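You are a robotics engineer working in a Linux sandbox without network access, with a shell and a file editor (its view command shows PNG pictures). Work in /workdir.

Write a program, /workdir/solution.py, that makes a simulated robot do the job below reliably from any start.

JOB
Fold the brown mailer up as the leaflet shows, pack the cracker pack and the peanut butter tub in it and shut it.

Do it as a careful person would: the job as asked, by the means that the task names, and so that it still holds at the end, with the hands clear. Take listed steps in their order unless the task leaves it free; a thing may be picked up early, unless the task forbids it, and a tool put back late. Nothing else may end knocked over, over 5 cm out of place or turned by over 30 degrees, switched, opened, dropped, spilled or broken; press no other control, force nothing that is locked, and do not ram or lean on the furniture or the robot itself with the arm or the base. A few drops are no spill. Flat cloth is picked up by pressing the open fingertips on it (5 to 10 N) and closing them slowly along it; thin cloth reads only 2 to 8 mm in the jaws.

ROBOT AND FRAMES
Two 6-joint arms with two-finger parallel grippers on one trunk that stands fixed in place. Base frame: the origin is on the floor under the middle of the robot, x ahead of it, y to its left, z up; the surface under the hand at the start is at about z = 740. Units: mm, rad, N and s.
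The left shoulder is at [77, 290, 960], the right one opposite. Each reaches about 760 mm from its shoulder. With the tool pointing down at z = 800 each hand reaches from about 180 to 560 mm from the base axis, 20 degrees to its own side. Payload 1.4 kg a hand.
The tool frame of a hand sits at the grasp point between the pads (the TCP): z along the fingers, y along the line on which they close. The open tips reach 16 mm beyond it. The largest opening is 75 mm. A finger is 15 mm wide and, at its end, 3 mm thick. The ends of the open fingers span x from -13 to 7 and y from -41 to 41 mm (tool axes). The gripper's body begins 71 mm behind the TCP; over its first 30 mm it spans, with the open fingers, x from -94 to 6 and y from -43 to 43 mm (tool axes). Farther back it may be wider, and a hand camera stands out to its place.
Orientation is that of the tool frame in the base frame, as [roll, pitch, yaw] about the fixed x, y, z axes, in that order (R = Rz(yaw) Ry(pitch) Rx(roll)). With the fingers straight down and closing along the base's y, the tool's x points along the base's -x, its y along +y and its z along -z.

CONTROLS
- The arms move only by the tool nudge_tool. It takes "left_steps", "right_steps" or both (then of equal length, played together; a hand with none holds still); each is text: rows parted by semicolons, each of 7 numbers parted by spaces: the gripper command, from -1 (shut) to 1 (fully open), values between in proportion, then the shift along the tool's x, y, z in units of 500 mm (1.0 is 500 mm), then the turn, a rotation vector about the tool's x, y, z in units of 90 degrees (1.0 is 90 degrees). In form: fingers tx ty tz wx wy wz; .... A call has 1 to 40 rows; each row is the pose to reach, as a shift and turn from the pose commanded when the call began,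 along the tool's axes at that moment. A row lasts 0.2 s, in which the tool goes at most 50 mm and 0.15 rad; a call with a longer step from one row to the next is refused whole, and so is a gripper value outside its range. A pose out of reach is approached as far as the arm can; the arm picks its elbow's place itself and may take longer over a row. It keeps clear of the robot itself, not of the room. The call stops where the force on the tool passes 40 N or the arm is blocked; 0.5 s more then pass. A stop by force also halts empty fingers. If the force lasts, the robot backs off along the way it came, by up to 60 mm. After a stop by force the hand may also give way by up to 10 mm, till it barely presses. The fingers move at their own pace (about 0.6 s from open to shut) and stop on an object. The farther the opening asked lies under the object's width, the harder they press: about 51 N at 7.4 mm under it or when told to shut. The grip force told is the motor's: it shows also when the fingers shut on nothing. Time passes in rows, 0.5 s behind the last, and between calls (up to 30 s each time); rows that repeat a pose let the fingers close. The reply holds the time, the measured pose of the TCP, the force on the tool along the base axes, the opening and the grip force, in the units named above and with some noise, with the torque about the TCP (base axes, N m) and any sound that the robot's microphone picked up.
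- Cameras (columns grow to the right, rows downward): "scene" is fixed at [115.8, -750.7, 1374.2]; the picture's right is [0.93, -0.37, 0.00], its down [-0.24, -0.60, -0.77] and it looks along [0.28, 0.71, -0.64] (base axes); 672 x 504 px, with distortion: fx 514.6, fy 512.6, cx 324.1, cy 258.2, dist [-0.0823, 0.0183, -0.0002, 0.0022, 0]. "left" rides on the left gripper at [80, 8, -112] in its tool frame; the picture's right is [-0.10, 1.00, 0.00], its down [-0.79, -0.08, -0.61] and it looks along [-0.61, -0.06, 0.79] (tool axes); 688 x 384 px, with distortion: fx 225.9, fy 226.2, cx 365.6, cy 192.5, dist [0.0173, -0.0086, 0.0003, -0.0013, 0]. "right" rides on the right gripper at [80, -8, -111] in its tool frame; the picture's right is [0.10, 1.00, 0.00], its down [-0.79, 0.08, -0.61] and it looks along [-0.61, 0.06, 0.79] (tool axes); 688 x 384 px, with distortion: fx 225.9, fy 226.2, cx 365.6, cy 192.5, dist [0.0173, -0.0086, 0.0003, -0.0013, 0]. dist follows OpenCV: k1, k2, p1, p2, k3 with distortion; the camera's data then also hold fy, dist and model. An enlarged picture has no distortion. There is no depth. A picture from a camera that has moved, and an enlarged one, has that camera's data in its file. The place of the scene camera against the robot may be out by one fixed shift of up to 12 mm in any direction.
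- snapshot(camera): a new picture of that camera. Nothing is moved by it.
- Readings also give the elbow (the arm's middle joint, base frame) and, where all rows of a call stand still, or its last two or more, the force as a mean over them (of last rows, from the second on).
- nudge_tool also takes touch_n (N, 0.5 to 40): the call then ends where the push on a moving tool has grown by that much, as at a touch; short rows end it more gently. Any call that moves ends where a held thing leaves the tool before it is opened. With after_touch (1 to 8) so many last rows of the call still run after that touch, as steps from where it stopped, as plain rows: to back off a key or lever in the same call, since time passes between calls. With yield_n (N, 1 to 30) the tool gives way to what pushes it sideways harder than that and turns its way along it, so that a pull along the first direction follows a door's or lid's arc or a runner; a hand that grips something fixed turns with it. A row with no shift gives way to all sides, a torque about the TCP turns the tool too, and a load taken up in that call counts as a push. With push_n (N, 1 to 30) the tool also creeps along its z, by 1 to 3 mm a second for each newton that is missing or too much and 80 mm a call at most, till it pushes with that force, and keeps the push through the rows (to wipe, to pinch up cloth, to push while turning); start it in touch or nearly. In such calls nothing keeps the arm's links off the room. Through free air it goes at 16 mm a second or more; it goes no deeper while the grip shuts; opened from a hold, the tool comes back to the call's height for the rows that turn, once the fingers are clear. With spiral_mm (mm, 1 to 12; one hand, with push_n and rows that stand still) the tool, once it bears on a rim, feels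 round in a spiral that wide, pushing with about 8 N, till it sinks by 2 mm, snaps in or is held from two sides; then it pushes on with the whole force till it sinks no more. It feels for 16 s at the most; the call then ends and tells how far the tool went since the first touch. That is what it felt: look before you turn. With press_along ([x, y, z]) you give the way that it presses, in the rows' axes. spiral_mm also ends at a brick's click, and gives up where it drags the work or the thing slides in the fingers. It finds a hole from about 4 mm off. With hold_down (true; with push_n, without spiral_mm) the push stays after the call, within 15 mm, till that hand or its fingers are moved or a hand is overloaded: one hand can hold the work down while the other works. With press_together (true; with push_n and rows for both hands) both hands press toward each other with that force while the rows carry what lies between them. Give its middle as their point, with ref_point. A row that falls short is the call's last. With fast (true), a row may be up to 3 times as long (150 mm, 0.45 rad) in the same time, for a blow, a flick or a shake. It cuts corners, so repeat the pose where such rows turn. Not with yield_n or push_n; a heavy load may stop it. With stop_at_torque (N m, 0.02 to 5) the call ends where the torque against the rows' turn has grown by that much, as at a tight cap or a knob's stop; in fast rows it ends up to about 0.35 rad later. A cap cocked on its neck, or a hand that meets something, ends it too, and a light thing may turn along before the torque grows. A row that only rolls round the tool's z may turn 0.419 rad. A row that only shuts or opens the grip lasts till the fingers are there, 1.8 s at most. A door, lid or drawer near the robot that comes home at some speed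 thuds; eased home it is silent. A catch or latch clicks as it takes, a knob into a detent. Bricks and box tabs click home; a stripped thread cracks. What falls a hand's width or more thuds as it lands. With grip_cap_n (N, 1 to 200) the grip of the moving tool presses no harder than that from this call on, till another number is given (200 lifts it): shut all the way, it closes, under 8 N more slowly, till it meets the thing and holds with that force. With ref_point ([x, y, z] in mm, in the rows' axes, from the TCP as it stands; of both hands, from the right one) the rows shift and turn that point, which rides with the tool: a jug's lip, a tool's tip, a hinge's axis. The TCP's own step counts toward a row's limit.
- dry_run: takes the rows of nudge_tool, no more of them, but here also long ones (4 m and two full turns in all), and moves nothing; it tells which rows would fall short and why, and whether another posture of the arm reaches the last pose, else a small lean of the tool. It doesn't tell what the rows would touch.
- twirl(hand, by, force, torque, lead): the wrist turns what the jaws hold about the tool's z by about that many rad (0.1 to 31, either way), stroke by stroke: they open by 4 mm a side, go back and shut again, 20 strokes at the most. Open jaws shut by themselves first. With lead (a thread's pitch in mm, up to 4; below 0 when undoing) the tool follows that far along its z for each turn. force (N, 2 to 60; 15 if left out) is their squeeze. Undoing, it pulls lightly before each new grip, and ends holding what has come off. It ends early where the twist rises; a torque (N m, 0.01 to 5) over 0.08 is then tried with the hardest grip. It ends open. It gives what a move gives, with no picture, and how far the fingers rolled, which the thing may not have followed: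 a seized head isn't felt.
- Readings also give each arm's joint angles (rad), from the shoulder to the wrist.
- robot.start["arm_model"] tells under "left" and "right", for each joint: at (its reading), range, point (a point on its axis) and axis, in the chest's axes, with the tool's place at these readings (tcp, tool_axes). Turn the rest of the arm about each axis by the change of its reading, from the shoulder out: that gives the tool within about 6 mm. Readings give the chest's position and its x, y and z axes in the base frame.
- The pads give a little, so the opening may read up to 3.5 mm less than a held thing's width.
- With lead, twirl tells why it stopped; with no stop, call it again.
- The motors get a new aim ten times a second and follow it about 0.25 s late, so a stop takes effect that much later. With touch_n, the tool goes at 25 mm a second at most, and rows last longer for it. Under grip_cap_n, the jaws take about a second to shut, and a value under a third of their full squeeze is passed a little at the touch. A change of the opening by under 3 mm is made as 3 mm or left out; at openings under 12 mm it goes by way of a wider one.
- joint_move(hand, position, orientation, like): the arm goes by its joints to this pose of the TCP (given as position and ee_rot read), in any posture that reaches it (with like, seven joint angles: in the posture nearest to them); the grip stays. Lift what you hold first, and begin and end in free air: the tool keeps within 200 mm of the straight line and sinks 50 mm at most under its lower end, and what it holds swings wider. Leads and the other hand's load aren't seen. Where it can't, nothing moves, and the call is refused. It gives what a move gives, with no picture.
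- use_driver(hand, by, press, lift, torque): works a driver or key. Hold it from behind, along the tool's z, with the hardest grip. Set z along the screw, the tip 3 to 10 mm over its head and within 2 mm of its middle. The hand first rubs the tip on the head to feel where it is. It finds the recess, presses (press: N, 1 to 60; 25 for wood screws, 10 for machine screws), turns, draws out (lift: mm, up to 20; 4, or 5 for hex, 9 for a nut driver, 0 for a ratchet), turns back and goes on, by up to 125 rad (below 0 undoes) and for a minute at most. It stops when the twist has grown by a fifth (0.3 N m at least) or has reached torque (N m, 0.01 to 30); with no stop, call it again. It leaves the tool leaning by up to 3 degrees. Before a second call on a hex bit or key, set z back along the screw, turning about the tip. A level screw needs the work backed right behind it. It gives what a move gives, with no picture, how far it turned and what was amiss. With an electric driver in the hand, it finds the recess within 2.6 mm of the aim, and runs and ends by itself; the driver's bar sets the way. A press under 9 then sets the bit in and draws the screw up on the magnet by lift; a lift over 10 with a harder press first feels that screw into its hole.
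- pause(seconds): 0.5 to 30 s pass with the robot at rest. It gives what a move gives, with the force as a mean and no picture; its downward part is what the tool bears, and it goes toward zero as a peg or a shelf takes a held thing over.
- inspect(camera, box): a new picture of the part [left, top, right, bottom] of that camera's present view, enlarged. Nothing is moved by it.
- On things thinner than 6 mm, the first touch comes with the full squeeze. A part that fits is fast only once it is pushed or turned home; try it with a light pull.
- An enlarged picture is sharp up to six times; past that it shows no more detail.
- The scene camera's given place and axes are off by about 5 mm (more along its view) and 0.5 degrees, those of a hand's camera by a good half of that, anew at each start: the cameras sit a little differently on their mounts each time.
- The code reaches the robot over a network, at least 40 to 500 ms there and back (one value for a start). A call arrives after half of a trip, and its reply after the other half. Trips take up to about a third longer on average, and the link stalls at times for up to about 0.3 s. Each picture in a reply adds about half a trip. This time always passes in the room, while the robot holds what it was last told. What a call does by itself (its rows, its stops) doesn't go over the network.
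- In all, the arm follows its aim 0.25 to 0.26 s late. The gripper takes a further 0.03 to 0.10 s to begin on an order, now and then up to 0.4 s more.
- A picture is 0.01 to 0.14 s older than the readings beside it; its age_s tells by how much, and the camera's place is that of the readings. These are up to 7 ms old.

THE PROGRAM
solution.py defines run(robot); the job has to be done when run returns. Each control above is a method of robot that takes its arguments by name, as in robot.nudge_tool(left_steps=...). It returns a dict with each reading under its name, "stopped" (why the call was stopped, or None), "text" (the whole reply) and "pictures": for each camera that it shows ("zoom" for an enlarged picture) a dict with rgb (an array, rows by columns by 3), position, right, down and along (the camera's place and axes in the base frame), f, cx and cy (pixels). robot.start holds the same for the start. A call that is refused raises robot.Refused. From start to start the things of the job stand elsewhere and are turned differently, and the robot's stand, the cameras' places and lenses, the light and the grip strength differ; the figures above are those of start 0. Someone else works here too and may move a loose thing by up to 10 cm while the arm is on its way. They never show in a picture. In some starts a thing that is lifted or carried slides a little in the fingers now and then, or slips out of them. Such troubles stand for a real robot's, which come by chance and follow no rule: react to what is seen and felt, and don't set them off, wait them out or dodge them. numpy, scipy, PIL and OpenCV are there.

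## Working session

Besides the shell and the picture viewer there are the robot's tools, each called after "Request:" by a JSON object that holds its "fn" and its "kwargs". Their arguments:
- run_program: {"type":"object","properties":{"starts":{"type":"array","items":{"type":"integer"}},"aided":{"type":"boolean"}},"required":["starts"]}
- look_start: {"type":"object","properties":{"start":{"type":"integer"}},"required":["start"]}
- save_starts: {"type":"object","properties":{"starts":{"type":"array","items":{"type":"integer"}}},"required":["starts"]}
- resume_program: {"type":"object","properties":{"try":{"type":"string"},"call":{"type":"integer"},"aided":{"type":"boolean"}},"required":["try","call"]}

Start 0 reads:
time: 0.0
left_position: [310.3, 120.0, 952.4]
left_ee_rot: [-3.136, -0.004, 3.138]
left_wrist_force: [-0.3, 0.3, -0.4]
left_wrist_torque: [-0.01, -0.03, -0.02]
left_opening: 75.0
left_grip_force: 0.1
left_joint angles: [0.546, 0.283, 0.0, 1.611, 1.248, 1.566, 0.543]
left_elbow: [140.2, 251.0, 1212.9]
right_position: [354.5, -173.9, 951.7]
right_ee_rot: [3.138, -0.002, 3.142]
right_wrist_force: [0.3, -0.2, -0.3]
right_wrist_torque: [0.0, -0.01, -0.03]
right_opening: 75.0
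right_grip_force: 0.0
right_joint angles: [0.354, 0.346, 0.0, 1.531, 1.265, 1.567, 0.354]
right_elbow: [163.1, -262.1, 1208.0]
chest position: [-0.2, -0.1, 960.0]
chest axes: [[1.0, 0.0, 0.0], [0.0, 1.0, 0.0], [0.0, 0.0, 1.0]]
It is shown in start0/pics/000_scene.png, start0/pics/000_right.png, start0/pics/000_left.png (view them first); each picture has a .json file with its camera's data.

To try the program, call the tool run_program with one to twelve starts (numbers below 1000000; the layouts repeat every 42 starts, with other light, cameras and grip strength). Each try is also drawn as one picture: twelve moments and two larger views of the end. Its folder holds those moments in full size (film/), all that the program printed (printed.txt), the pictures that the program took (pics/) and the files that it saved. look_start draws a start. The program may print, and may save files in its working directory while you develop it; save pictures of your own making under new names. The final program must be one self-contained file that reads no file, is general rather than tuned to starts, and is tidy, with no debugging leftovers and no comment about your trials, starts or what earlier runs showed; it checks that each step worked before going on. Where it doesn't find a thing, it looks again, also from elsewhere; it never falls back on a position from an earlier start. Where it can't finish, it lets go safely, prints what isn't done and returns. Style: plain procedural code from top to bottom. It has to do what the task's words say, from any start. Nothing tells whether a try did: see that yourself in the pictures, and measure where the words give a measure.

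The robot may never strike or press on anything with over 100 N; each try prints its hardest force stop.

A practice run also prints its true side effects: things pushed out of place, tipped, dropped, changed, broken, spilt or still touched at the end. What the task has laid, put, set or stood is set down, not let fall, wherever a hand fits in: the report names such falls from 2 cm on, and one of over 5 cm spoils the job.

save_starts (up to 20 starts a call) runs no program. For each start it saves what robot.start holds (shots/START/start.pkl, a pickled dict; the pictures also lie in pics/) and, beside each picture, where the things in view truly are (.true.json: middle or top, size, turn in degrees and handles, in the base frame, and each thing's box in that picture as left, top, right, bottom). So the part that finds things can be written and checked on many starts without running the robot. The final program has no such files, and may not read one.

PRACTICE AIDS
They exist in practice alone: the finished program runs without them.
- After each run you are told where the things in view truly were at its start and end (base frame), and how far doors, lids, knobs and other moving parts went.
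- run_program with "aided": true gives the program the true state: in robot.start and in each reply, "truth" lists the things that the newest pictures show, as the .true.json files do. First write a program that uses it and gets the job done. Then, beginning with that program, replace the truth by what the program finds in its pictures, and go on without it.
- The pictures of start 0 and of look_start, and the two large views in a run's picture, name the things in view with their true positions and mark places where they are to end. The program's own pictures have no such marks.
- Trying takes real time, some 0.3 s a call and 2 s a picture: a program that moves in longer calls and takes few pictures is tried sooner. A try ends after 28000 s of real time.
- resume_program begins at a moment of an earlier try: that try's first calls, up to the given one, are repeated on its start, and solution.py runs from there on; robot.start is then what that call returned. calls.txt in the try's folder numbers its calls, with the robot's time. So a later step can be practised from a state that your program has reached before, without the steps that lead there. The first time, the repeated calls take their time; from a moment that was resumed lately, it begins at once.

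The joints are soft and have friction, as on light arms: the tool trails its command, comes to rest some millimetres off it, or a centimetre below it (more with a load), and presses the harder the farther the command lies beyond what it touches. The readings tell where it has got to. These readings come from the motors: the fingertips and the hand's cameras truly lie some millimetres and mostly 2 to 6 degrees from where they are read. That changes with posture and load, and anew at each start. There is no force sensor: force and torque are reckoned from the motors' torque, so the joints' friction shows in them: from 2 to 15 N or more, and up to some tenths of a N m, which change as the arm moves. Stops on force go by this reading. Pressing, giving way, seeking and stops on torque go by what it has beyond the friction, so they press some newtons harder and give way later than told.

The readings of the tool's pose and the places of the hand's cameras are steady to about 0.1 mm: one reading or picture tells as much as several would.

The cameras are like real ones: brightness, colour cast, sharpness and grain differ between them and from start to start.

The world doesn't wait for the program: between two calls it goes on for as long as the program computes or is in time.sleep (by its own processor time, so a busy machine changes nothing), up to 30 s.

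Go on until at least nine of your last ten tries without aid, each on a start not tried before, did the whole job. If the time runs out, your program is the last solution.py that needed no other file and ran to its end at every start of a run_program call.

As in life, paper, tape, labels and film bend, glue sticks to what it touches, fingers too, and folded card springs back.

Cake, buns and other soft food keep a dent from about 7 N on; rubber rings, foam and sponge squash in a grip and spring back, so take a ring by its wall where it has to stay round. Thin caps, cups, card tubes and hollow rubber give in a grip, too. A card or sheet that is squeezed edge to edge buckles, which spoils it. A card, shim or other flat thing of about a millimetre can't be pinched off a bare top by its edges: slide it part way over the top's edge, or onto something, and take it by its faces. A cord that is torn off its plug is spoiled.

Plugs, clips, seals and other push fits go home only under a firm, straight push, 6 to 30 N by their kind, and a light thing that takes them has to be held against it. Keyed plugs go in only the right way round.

```bash
cd /workdir; ls -laR . | head -50; cat start0/pics/*.json; nproc; free -g
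```

```text
.:
total 16
drwxr-xr-x  4 agent agent 4096 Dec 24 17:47 .
drwxr-xr-x 22 root  root  4096 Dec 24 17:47 ..
drwxr-xr-x  2 agent agent 4096 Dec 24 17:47 pics
drwxr-xr-x  3 agent agent 4096 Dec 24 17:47 start0

./pics:
total 8
drwxr-xr-x 2 agent agent 4096 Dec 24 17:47 .
drwxr-xr-x 4 agent agent 4096 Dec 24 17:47 ..

./start0:
total 12
drwxr-xr-x 3 agent agent 4096 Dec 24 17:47 .
drwxr-xr-x 4 agent agent 4096 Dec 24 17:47 ..
drwxr-xr-x 2 agent agent 4096 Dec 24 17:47 pics

./start0/pics:
total 1120
drwxr-xr-x 2 agent agent   4096 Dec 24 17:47 .
drwxr-xr-x 3 agent agent   4096 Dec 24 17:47 ..
-rw-r--r-- 1 agent agent    276 Jan  1  1970 000_left.json
-rw-r--r-- 1 agent agent 323281 Jan  1  1970 000_left.png
-rw-r--r-- 1 agent agent    275 Jan  1  1970 000_right.json
-rw-r--r-- 1 agent agent 319755 Jan  1  1970 000_right.png
-rw-r--r-- 1 agent agent    274 Jan  1  1970 000_scene.json
-rw-r--r-- 1 agent agent 477344 Jan  1  1970 000_scene.png
{"position": [231.2, 127.8, 1064.3], "right": [0.0998, 0.995, -0.0049], "down": [0.7887, -0.0761, 0.6101], "along": [0.6066, -0.0648, -0.7924], "f": 225.9, "cx": 365.6, "cy": 192.5, "fy": 226.2, "dist": [0.0173, -0.0086, 0.0003, -0.0013, 0], "model": "radial", "age_s": 0.026}{"position": [273.9, -183.1, 1061.9], "right": [-0.0994, 0.995, 0.0037], "down": [0.7872, 0.0764, 0.6119], "along": [0.6086, 0.0637, -0.7909], "f": 225.9, "cx": 365.6, "cy": 192.5, "fy": 226.2, "dist": [0.0173, -0.0086, 0.0003, -0.0013, 0], "model": "radial", "age_s": 0.044}{"position": [115.8, -750.7, 1374.2], "right": [0.9288, -0.3706, 0.0], "down": [-0.2387, -0.5982, -0.765], "along": [0.2835, 0.7105, -0.644], "f": 514.6, "cx": 324.1, "cy": 258.2, "fy": 512.6, "dist": [-0.0823, 0.0183, -0.0002, 0.0022, 0], "model": "radial", "age_s": 0.094}2
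               total        used        free      shared  buff/cache   available
Mem:               3           0           3           0           0           3
Swap:              0           0           0
```

View /workdir/start0/pics/000_scene.png

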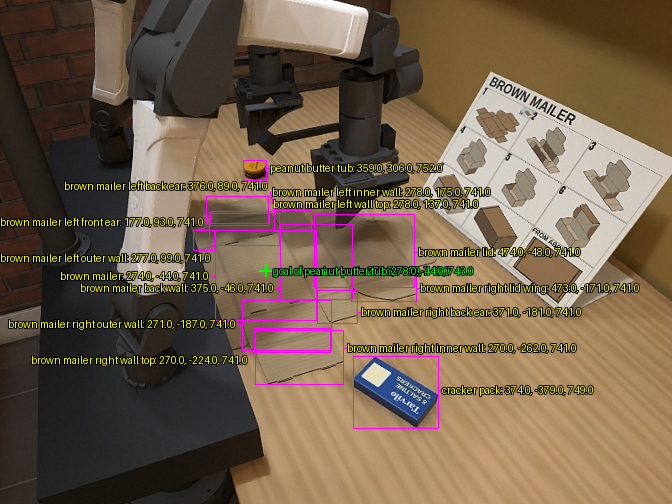

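View /workdir/start0/pics/000_right.png

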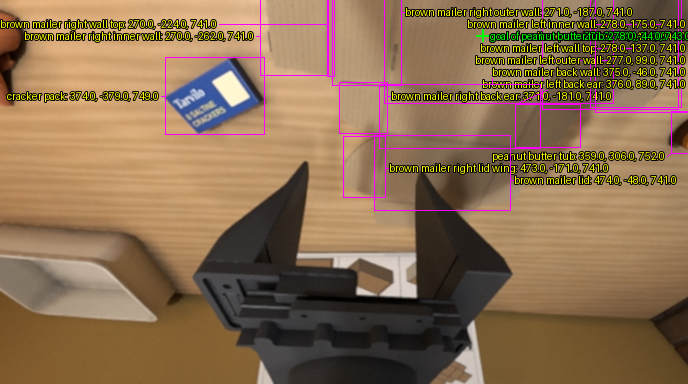

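View /workdir/start0/pics/000_left.png

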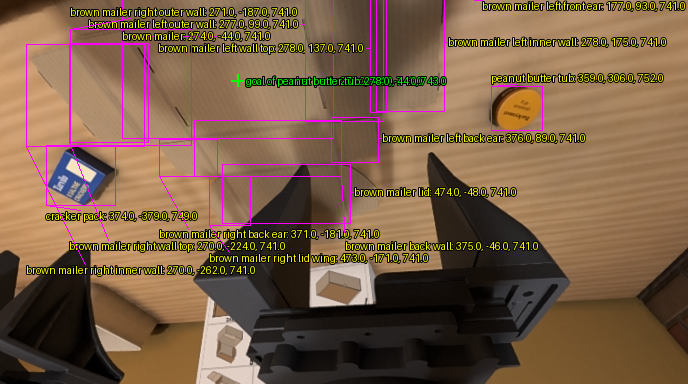

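Request:
{"fn": "save_starts", "kwargs": {"starts": [0,1,2,3,4,5,6,7,8,9,10,11,12,13,14,15,16,17,18,19]}}

```text
shots/0: start.pkl, pics/000_scene.true.json, pics/000_right.true.json, pics/000_left.true.json
shots/1: start.pkl, pics/000_scene.true.json, pics/000_right.true.json, pics/000_left.true.json
shots/2: start.pkl, pics/000_scene.true.json, pics/000_right.true.json, pics/000_left.true.json
shots/3: start.pkl, pics/000_scene.true.json, pics/000_right.true.json, pics/000_left.true.json
shots/4: start.pkl, pics/000_scene.true.json, pics/000_right.true.json, pics/000_left.true.json
shots/5: start.pkl, pics/000_scene.true.json, pics/000_right.true.json, pics/000_left.true.json
shots/6: start.pkl, pics/000_scene.true.json, pics/000_right.true.json, pics/000_left.true.json
shots/7: start.pkl, pics/000_scene.true.json, pics/000_right.true.json, pics/000_left.true.json
shots/8: start.pkl, pics/000_scene.true.json, pics/000_right.true.json, pics/000_left.true.json
shots/9: start.pkl, pics/000_scene.true.json, pics/000_right.true.json, pics/000_left.true.json
shots/10: start.pkl, pics/000_scene.true.json, pics/000_right.true.json, pics/000_left.true.json
shots/11: start.pkl, pics/000_scene.true.json, pics/000_right.true.json, pics/000_left.true.json
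shots/12: start.pkl, pics/000_scene.true.json, pics/000_right.true.json, pics/000_left.true.json
shots/13: start.pkl, pics/000_scene.true.json, pics/000_right.true.json, pics/000_left.true.json
shots/14: start.pkl, pics/000_scene.true.json, pics/000_right.true.json, pics/000_left.true.json
shots/15: start.pkl, pics/000_scene.true.json, pics/000_right.true.json, pics/000_left.true.json
shots/16: start.pkl, pics/000_scene.true.json, pics/000_right.true.json, pics/000_left.true.json
shots/17: start.pkl, pics/000_scene.true.json, pics/000_right.true.json, pics/000_left.true.json
shots/18: start.pkl, pics/000_scene.true.json, pics/000_right.true.json, pics/000_left.true.json
shots/19: start.pkl, pics/000_scene.true.json, pics/000_right.true.json, pics/000_left.true.json
```

```bash
cd /workdir; ls -R shots | head -30; cat shots/0/pics/*scene*.true.json; python3 -c "
import pickle
s=pickle.load(open('shots/0/start.pkl','rb'))
for k,v in s.items():
    if k!='pictures': print(k, ':', v)
print({k:list(v.keys()) for k,v in s['pictures'].items()})
"; python3 --version; pip list 2>/dev/null
```

```text
shots:
0
1
10
11
12
13
14
15
16
17
18
19
2
3
4
5
6
7
8
9

shots/0:
pics
start.pkl

shots/0/pics:
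000_left.json
000_left.png
000_left.true.json
{"time_s": 0.0, "things": [{"name": "brown mailer", "centre": [274.0, -44.0, 741.0], "size": [216.0, 133.0, 3.0], "yaw": -91.0, "tilt": 0, "foot_top_z": [740.0, 743.0], "box": [215, 230, 316, 320]}, {"name": "cracker pack", "centre": [374.0, -379.0, 749.0], "size": [112.0, 56.0, 19.0], "yaw": 118.0, "tilt": 0, "foot_top_z": [740.0, 759.0], "box": [353, 356, 438, 428]}, {"name": "brown mailer inside", "top": [278.0, -44.0, 743.0], "size": [172.0, 106.0], "yaw": -91.0}, {"name": "peanut butter tub", "centre": [359.0, 306.0, 752.0], "size": [52.0, 52.0, 24.0], "yaw": -111.0, "tilt": 0, "foot_top_z": [740.0, 764.0], "box": [243, 160, 266, 180]}, {"name": "brown mailer right back ear", "centre": [371.0, -181.0, 741.0], "handles": [[367.0, -205.0, 741.0]], "moves": "turns", "axis": [-1.0, 0.02, 0.0], "pivot": [374.0, -151.0, 741.0], "now": 0.0, "shut_open": [90.0, 0.0], "box": [317, 290, 357, 323]}, {"name": "brown mailer left wall top", "centre": [278.0, 137.0, 741.0], "moves": "turns", "axis": [1.0, -0.02, 0.0], "pivot": [278.0, 134.0, 741.0], "now": 0.0, "shut_open": [90.0, 0.0], "box": [210, 211, 269, 225]}, {"name": "brown mailer left outer wall", "centre": [277.0, 99.0, 741.0], "moves": "turns", "axis": [1.0, -0.02, 0.0], "pivot": [276.0, 65.0, 741.0], "now": 0.0, "shut_open": [90.0, 0.0], "box": [209, 213, 279, 245]}, {"name": "brown mailer left inner wall", "centre": [278.0, 175.0, 741.0], "handles": [[279.0, 201.0, 741.0]], "moves": "turns", "axis": [1.0, -0.02, 0.0], "pivot": [278.0, 140.0, 741.0], "now": 0.0, "shut_open": [90.0, 0.0], "box": [206, 196, 268, 223]}, {"name": "brown mailer left back ear", "centre": [376.0, 89.0, 741.0], "handles": [[373.0, 114.0, 741.0]], "moves": "turns", "axis": [1.0, -0.02, 0.0], "pivot":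 [378.0, 59.0, 741.0], "now": 0.0, "shut_open": [90.0, 0.0], "box": [274, 210, 311, 231]}, {"name": "brown mailer right outer wall", "centre": [271.0, -187.0, 741.0], "moves": "turns", "axis": [-1.0, 0.02, 0.0], "pivot": [272.0, -152.0, 741.0], "now": 0.0, "shut_open": [90.0, 0.0], "box": [242, 300, 331, 350]}, {"name": "brown mailer right wall top", "centre": [270.0, -224.0, 741.0], "moves": "turns", "axis": [-1.0, 0.02, 0.0], "pivot": [270.0, -221.0, 741.0], "now": 0.0, "shut_open": [90.0, 0.0], "box": [254, 328, 330, 352]}, {"name": "brown mailer right lid wing", "centre": [473.0, -171.0, 741.0], "handles": [[486.0, -197.0, 741.0]], "moves": "turns", "axis": [-1.0, 0.02, 0.0], "pivot": [471.0, -145.0, 741.0], "now": 0.0, "shut_open": [90.0, 0.0], "box": [351, 270, 416, 301]}, {"name": "brown mailer right inner wall", "centre": [270.0, -262.0, 741.0], "handles": [[269.0, -288.0, 741.0]], "moves": "turns", "axis": [-1.0, 0.02, 0.0], "pivot": [270.0, -228.0, 741.0], "now": 0.0, "shut_open": [90.0, 0.0], "box": [255, 330, 343, 384]}, {"name": "brown mailer back wall", "centre": [375.0, -46.0, 741.0], "moves": "turns", "axis": [-0.02, -1.0, 0.0], "pivot": [341.0, -45.0, 741.0], "now": -0.0, "shut_open": [90.0, 0.0], "box": [280, 224, 352, 299]}, {"name": "brown mailer left front ear", "centre": [177.0, 93.0, 741.0], "handles": [[182.0, 118.0, 741.0]], "moves": "turns", "axis": [1.0, -0.02, 0.0], "pivot": [174.0, 63.0, 741.0], "now": -0.0, "shut_open": [90.0, 0.0], "box": [193, 230, 214, 250]}, {"name": "brown mailer lid", "centre": [474.0, -48.0, 741.0], "moves": "turns", "axis": [-0.02, -1.0, 0.0], "pivot": [410.0, -46.0, 741.0], "now": 0.0, "shut_open": [90.0, 0.0], "box": [314, 214, 414, 287]}]}stopped : None
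text : time: 0.0
left_position: [310.3, 120.0, 952.4]
left_ee_rot: [-3.136, -0.004, 3.138]
left_wrist_force: [-0.3, 0.3, -0.4]
left_wrist_torque: [-0.01, -0.03, -0.02]
left_opening: 75.0
left_grip_force: 0.1
left_joint angles: [0.546, 0.283, 0.0, 1.611, 1.248, 1.566, 0.543]
left_elbow: [140.2, 251.0, 1212.9]
right_position: [354.5, -173.9, 951.7]
right_ee_rot: [3.138, -0.002, 3.142]
right_wrist_force: [0.3, -0.2, -0.3]
right_wrist_torque: [0.0, -0.01, -0.03]
right_opening: 75.0
right_grip_force: 0.0
right_joint angles: [0.354, 0.346, 0.0, 1.531, 1.265, 1.567, 0.354]
right_elbow: [163.1, -262.1, 1208.0]
chest position: [-0.2, -0.1, 960.0]
chest axes: [[1.0, 0.0, 0.0], [0.0, 1.0, 0.0], [0.0, 0.0, 1.0]]
time : 0.0
left_position : [310.3, 120.0, 952.4]
left_ee_rot : [-3.136, -0.004, 3.138]
left_wrist_force : [-0.3, 0.3, -0.4]
left_wrist_torque : [-0.01, -0.03, -0.02]
left_opening : 75.0
left_grip_force : 0.1
left_joint angles : [0.546, 0.283, 0.0, 1.611, 1.248, 1.566, 0.543]
left_elbow : [140.2, 251.0, 1212.9]
right_position : [354.5, -173.9, 951.7]
right_ee_rot : [3.138, -0.002, 3.142]
right_wrist_force : [0.3, -0.2, -0.3]
right_wrist_torque : [0.0, -0.01, -0.03]
right_opening : 75.0
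right_grip_force : 0.0
right_joint angles : [0.354, 0.346, 0.0, 1.531, 1.265, 1.567, 0.354]
right_elbow : [163.1, -262.1, 1208.0]
chest position : [-0.2, -0.1, 960.0]
chest axes : [[1.0, 0.0, 0.0], [0.0, 1.0, 0.0], [0.0, 0.0, 1.0]]
arm_model : {'left': {'at': [0.54664, 0.28344, 0.0, 1.61094, 1.24774, 1.56521, 0.54297], 'range': [[-2.58309, 3.01942], [-1.53589, 2.05949], [0.0, 0.0], [0.03491, 3.05433], [-1.53589, 1.53589], [0.03491, 3.10669], [-2.05949, 2.05949]], 'point': [[60.0, 300.0, -40.9], [77.1, 289.6, 0.0], [77.1, 289.6, 0.0], [140.2, 251.2, 253.5], [354.9, 120.5, 232.4], [388.6, 100.0, 158.4], [354.7, 120.4, 123.1]], 'axis': [[0.0, 0.0, -1.0], [0.5198, 0.8543, 0.0], [0.0, 0.0, 0.0], [0.5198, 0.8543, 0.0], [0.5198, 0.8543, 0.0], [0.8543, -0.5198, -0.0006], [0.0034, 0.0045, 1.0]], 'slides': [False, False, False, False, False, False, False], 'tcp': [310.3, 120.0, -7.7], 'tool_axes': [[-1.0, 0.0037, 0.0034], [0.0037, 1.0, -0.0045], [-0.0034, -0.0045, -1.0]]}, 'right': {'at': [0.35483, 0.3461, 0.0, 1.53048, 1.26484, 1.56696, 0.35448], 'range': [[-2.58309, 3.01942], [-1.53589, 2.05949], [0.0, 0.0], [0.03491, 3.05433], [-1.53589, 1.53589], [0.03491, 3.10669], [-2.05949, 2.05949]], 'point': [[60.0, -300.0, -40.9], [78.7, -293.0, 0.0], [78.7, -293.0, 0.0], [162.7, -261.9, 248.3], [398.7, -174.5, 231.8], [435.8, -160.8, 157.8], [398.7, -174.3, 122.5]], 'axis': [[0.0, 0.0, 1.0], [-0.3474, 0.9377, 0.0], [0.0, 0.0, 0.0], [-0.3474, 0.9377, 0.0], [-0.3474, 0.9377, 0.0], [-0.9377, -0.3474, -0.0002], [-0.0011, 0.0037, -1.0]], 'slides': [False, False, False, False, False, False, False], 'tcp': [354.6, -173.9, -8.4], 'tool_axes': [[-1.0, -0.0003, 0.0011], [-0.0003, 1.0, 0.0037], [-0.0011, 0.0037, -1.0]]}}
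{'scene': ['position', 'right', 'down', 'along', 'f', 'cx', 'cy', 'fy', 'dist', 'model', 'age_s', 'rgb'], 'right': ['position', 'right', 'down', 'along', 'f', 'cx', 'cy', 'fy', 'dist', 'model', 'age_s', 'rgb'], 'left': ['position', 'right', 'down', 'along', 'f', 'cx', 'cy', 'fy', 'dist', 'model', 'age_s', 'rgb']}
Python 3.13.15
```

```bash
cd /workdir; cat > solution.py <<'E'
import numpy as np
def run(robot):
    print(robot.start['truth'])
    r=robot.inspect(camera='scene', box=[430,60,672,320])
    print(r['text'])
    r=robot.inspect(camera='scene', box=[440,90,560,190])
    r=robot.inspect(camera='scene', box=[500,100,650,210])
    r=robot.inspect(camera='scene', box=[430,140,550,240])
    r=robot.inspect(camera='scene', box=[490,170,630,310])
    r=robot.inspect(camera='scene', box=[170,170,430,400])
E
python3 -c "
from PIL import Image
W=Image.new('RGB',(672*3,504*2))
for i in range(6):
    W.paste(Image.open(f'shots/{i}/pics/000_scene.png'),(672*(i%3),504*(i//3)))
W.save('/tmp/a.png')
"; python3 -c "import numba" ; python3 -c "import mujoco"; python3 -c "import matplotlib"; python3 -c "import cv2,scipy,numpy;print(cv2.__version__,scipy.__version__,numpy.__version__)"; which gcc g++
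```

```text
4.12.0 1.16.1 2.3.5Traceback (most recent call last):
  File "<string>", line 1, in <module>
    import numba
ModuleNotFoundError: No module named 'numba'
Traceback (most recent call last):
  File "<string>", line 1, in <module>
    import matplotlib
ModuleNotFoundError: No module named 'matplotlib'
which: no gcc in (/usr/local/sbin:/usr/local/bin:/usr/sbin:/usr/bin:/sbin:/bin)
which: no g++ in (/usr/local/sbin:/usr/local/bin:/usr/sbin:/usr/bin:/sbin:/bin)
```

Request:
{"fn": "run_program", "kwargs": {"starts": [0], "aided": true}}

```text
start 0: the program ran to its end; ended at 1 s after 6 calls; force stops 0; side effects: none; picture: runs/002_start0/film.png
truly, at the start (base frame, mm): brown mailer middle [274.0, -44.0, 741.0], turned -91.0 degrees; cracker pack middle [374.0, -379.0, 749.0], turned 118.0 degrees; brown mailer inside top [278.0, -44.0, 743.0], turned -91.0 degrees; peanut butter tub middle [359.0, 306.0, 752.0], turned -111.0 degrees; brown mailer right back ear middle [371.0, -181.0, 741.0], turned to 0.0 degrees (shut 90.0, open 0.0); brown mailer left wall top middle [278.0, 137.0, 741.0], turned to 0.0 degrees (shut 90.0, open 0.0); brown mailer left outer wall middle [277.0, 99.0, 741.0], turned to 0.0 degrees (shut 90.0, open 0.0); brown mailer left inner wall middle [278.0, 175.0, 741.0], turned to 0.0 degrees (shut 90.0, open 0.0); brown mailer left back ear middle [376.0, 89.0, 741.0], turned to 0.0 degrees (shut 90.0, open 0.0); brown mailer right outer wall middle [271.0, -187.0, 741.0], turned to 0.0 degrees (shut 90.0, open 0.0); brown mailer right wall top middle [270.0, -224.0, 741.0], turned to 0.0 degrees (shut 90.0, open 0.0); brown mailer right lid wing middle [473.0, -171.0, 741.0], turned to 0.0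 degrees (shut 90.0, open 0.0); brown mailer right inner wall middle [270.0, -262.0, 741.0], turned to 0.0 degrees (shut 90.0, open 0.0); brown mailer back wall middle [375.0, -46.0, 741.0], turned to -0.0 degrees (shut 90.0, open 0.0); brown mailer left front ear middle [177.0, 93.0, 741.0], turned to -0.0 degrees (shut 90.0, open 0.0); brown mailer lid middle [474.0, -48.0, 741.0], turned to 0.0 degrees (shut 90.0, open 0.0)
truly, at the end (base frame, mm): brown mailer middle [274.0, -44.0, 741.0], turned -91.0 degrees; cracker pack middle [374.0, -379.0, 749.0], turned 118.0 degrees; brown mailer inside top [278.0, -44.0, 743.0], turned -91.0 degrees; peanut butter tub middle [359.0, 306.0, 752.0], turned -111.0 degrees; brown mailer right back ear middle [371.0, -181.0, 741.0], turned to 0.0 degrees (shut 90.0, open 0.0); brown mailer left wall top middle [278.0, 137.0, 741.0], turned to 0.0 degrees (shut 90.0, open 0.0); brown mailer left outer wall middle [277.0, 99.0, 741.0], turned to 0.0 degrees (shut 90.0, open 0.0); brown mailer left inner wall middle [278.0, 175.0, 741.0], turned to 0.0 degrees (shut 90.0, open 0.0); brown mailer left back ear middle [376.0, 89.0, 741.0], turned to 0.0 degrees (shut 90.0, open 0.0); brown mailer right outer wall middle [271.0, -187.0, 741.0], turned to 0.0 degrees (shut 90.0, open 0.0); brown mailer right wall top middle [270.0, -224.0, 741.0], turned to 0.0 degrees (shut 90.0, open 0.0); brown mailer right lid wing middle [473.0, -171.0, 741.0], turned to 0.0 degrees (shut 90.0, open 0.0); brown mailer right inner wall middle [270.0, -262.0, 741.0], turned to 0.0 degrees (shut 90.0, open 0.0); brown mailer back wall middle [375.0, -46.0, 741.0], turned to -0.0 degrees (shut 90.0, open 0.0); brown mailer left front ear middle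 [177.0, 93.0, 741.0], turned to -0.0 degrees (shut 90.0, open 0.0); brown mailer lid middle [474.0, -48.0, 741.0], turned to 0.0 degrees (shut 90.0, open 0.0)
truly, parts that move: brown mailer right back ear turns from 90 (shut) to 0 (open) degrees: 0 at the start, 0 to 0 on the way, 0 at the end; brown mailer left wall top turns from 90 (shut) to 0 (open) degrees: 0 at the start, 0 to 0 on the way, 0 at the end; brown mailer left outer wall turns from 90 (shut) to 0 (open) degrees: 0 at the start, 0 to 0 on the way, 0 at the end; brown mailer left inner wall turns from 90 (shut) to 0 (open) degrees: 0 at the start, 0 to 0 on the way, 0 at the end; brown mailer left back ear turns from 90 (shut) to 0 (open) degrees: 0 at the start, 0 to 0 on the way, 0 at the end; brown mailer right outer wall turns from 90 (shut) to 0 (open) degrees: 0 at the start, 0 to 0 on the way, 0 at the end; brown mailer right wall top turns from 90 (shut) to 0 (open) degrees: 0 at the start, 0 to 0 on the way, 0 at the end; brown mailer right lid wing turns from 90 (shut) to 0 (open) degrees: 0 at the start, 0 to 0 on the way, 0 at the end
back ear', 'centre': [371.0, -181.0, 741.0], 'handles': [[367.0, -205.0, 741.0]], 'moves': 'turns', 'axis': [-1.0, 0.02, 0.0], 'pivot': [374.0, -151.0, 741.0], 'now': 0.0, 'shut_open': [90.0, 0.0]}, {'name': 'brown mailer left wall top', 'centre': [278.0, 137.0, 741.0], 'moves': 'turns', 'axis': [1.0, -0.02, 0.0], 'pivot': [278.0, 134.0, 741.0], 'now': 0.0, 'shut_open': [90.0, 0.0]}, {'name': 'brown mailer left outer wall', 'centre': [277.0, 99.0, 741.0], 'moves': 'turns', 'axis': [1.0, -0.02, 0.0], 'pivot': [276.0, 65.0, 741.0], 'now': 0.0, 'shut_open': [90.0, 0.0]}, {'name': 'brown mailer left inner wall', 'centre': [278.0, 175.0, 741.0], 'handles': [[279.0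, 201.0, 741.0]], 'moves': 'turns', 'axis': [1.0, -0.02, 0.0], 'pivot': [278.0, 140.0, 741.0], 'now': 0.0, 'shut_open': [90.0, 0.0]}, {'name': 'brown mailer left back ear', 'centre': [376.0, 89.0, 741.0], 'handles': [[373.0, 114.0, 741.0]], 'moves': 'turns', 'axis': [1.0, -0.02, 0.0], 'pivot': [378.0, 59.0, 741.0], 'now': 0.0, 'shut_open': [90.0, 0.0]}, {'name': 'brown mailer right outer wall', 'centre': [271.0, -187.0, 741.0], 'moves': 'turns', 'axis': [-1.0, 0.02, 0.0], 'pivot': [272.0, -152.0, 741.0], 'now': 0.0, 'shut_open': [90.0, 0.0]}, {'name': 'brown mailer right wall top', 'centre': [270.0, -224.0, 741.0], 'moves': 'turns', 'axis': [-1.0, 0.02, 0.0], 'pivot': [270.0, -221.0, 741.0], 'now': 0.0, 'shut_open': [90.0, 0.0]}, {'name': 'brown mailer right lid wing', 'centre': [473.0, -171.0, 741.0], 'handles': [[486.0, -197.0, 741.0]], 'moves': 'turns', 'axis': [-1.0, 0.02, 0.0], 'pivot': [471.0, -145.0, 741.0], 'now': 0.0, 'shut_open': [90.0, 0.0]}, {'name': 'brown mailer right inner wall', 'centre': [270.0, -262.0, 741.0], 'handles': [[269.0, -288.0, 741.0]], 'moves': 'turns', 'axis': [-1.0, 0.02, 0.0], 'pivot': [270.0, -228.0, 741.0], 'now': 0.0, 'shut_open': [90.0, 0.0]}, {'name': 'brown mailer back wall', 'centre': [375.0, -46.0, 741.0], 'moves': 'turns', 'axis': [-0.02, -1.0, 0.0], 'pivot': [341.0, -45.0, 741.0], 'now': -0.0, 'shut_open': [90.0, 0.0]}, {'name': 'brown mailer left front ear', 'centre': [177.0, 93.0, 741.0], 'handles': [[182.0, 118.0, 741.0]], 'moves': 'turns', 'axis': [1.0, -0.02, 0.0], 'pivot': [174.0, 63.0, 741.0], 'now': -0.0, 'shut_open': [90.0, 0.0]}, {'name': 'brown mailer lid', 'centre': [474.0, -48.0, 741.0], 'moves': 'turns', 'axis': [-0.02, -1.0, 0.0], 'pivot': [410.0, -46.0, 741.0], 'now': 0.0, 'shut_open': [90.0, 0.0]}]
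1.86 times; it has an f, cx and cy of its own
```

View /tmp/a.png

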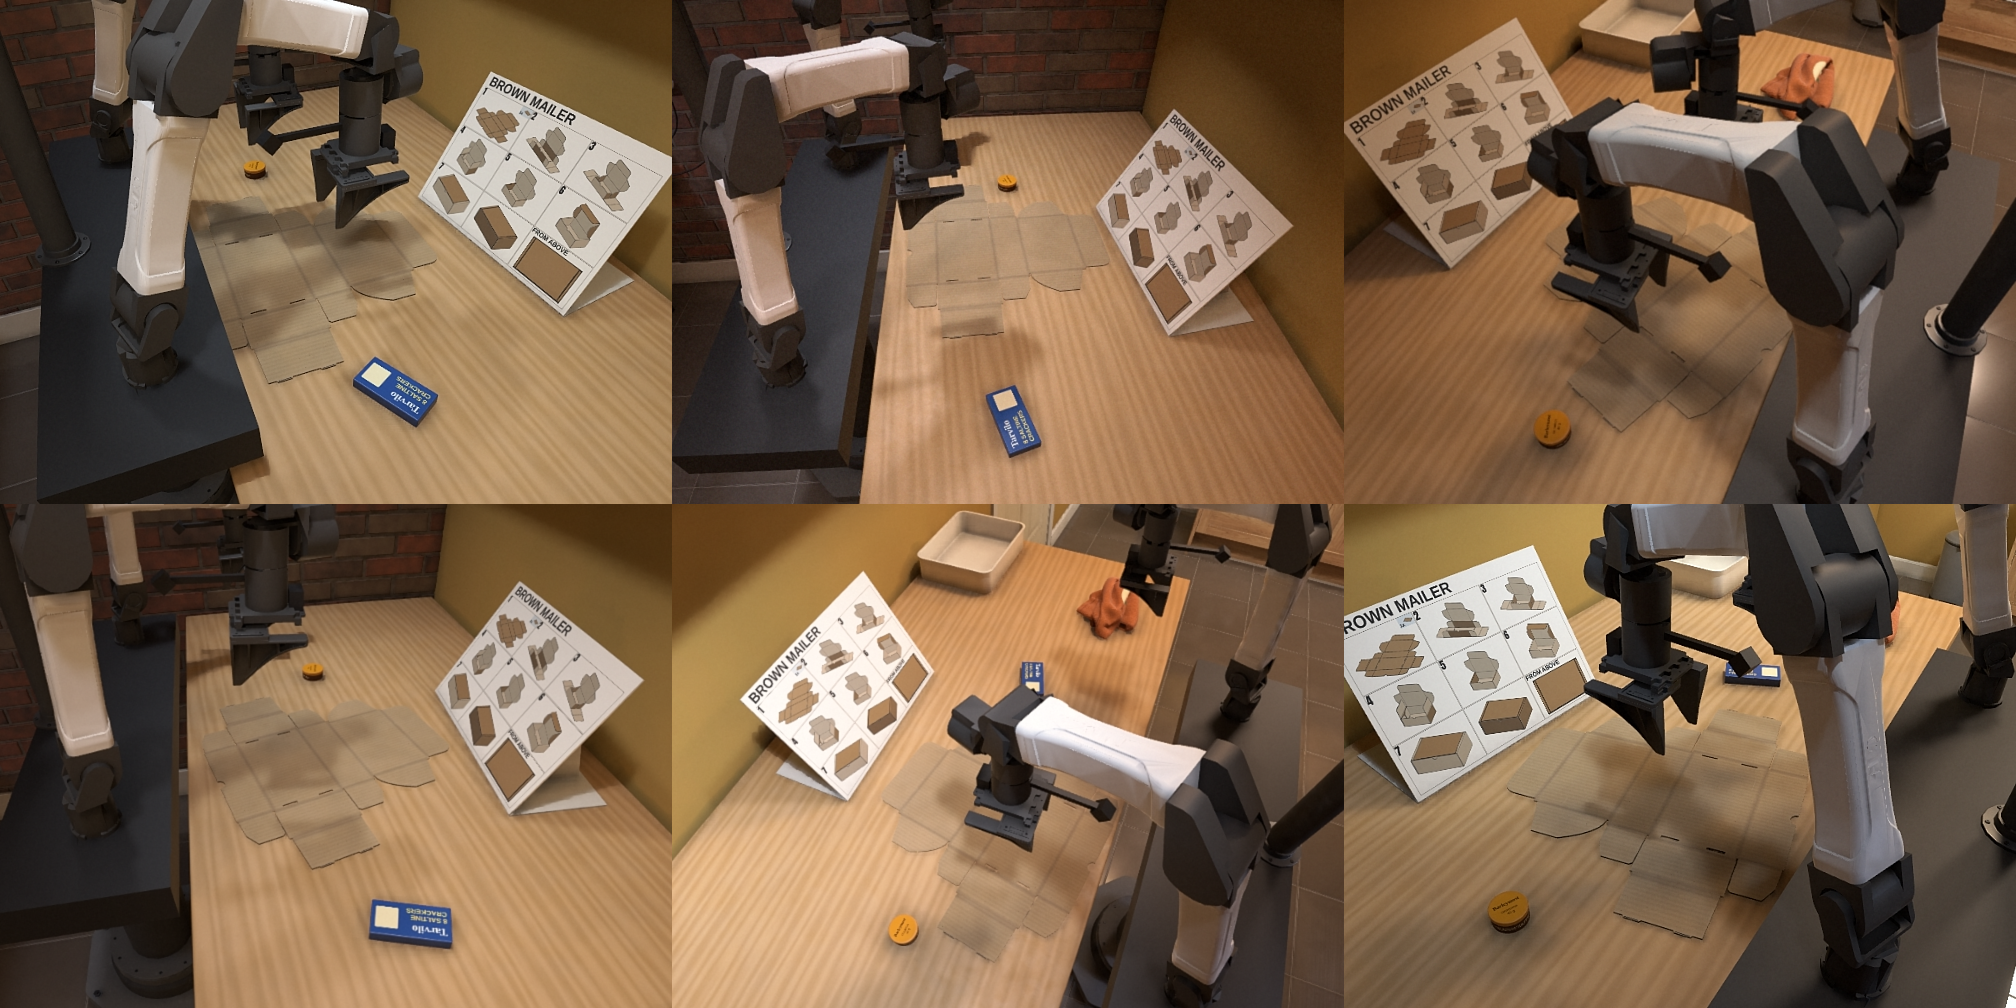

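View /workdir/runs/002_start0/pics/001_zoom.png

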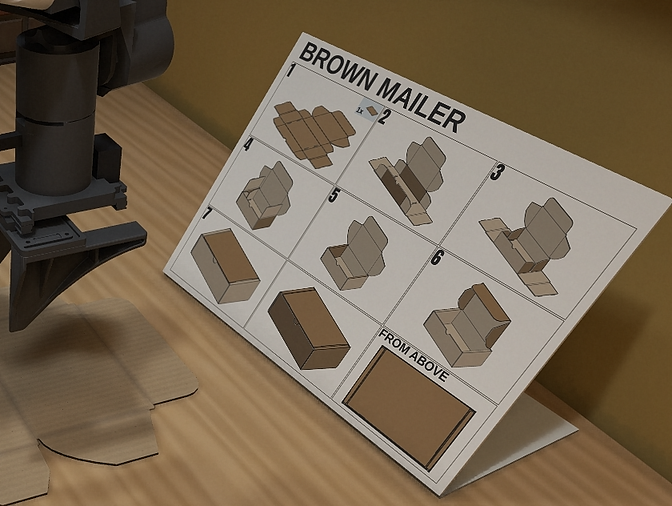

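```bash
cd /workdir; python3 -c "
from PIL import Image
ims=[Image.open(f'runs/002_start0/pics/00{i}_zoom.png') for i in range(2,6)]
print([i.size for i in ims])
W=Image.new('RGB',(1400,1200))
for i,im in enumerate(ims):
    W.paste(im,(700*(i%2),600*(i//2)))
W.save('/tmp/a.png')
"
```

```text
[(672, 506), (672, 506), (672, 506), (672, 506)]
```

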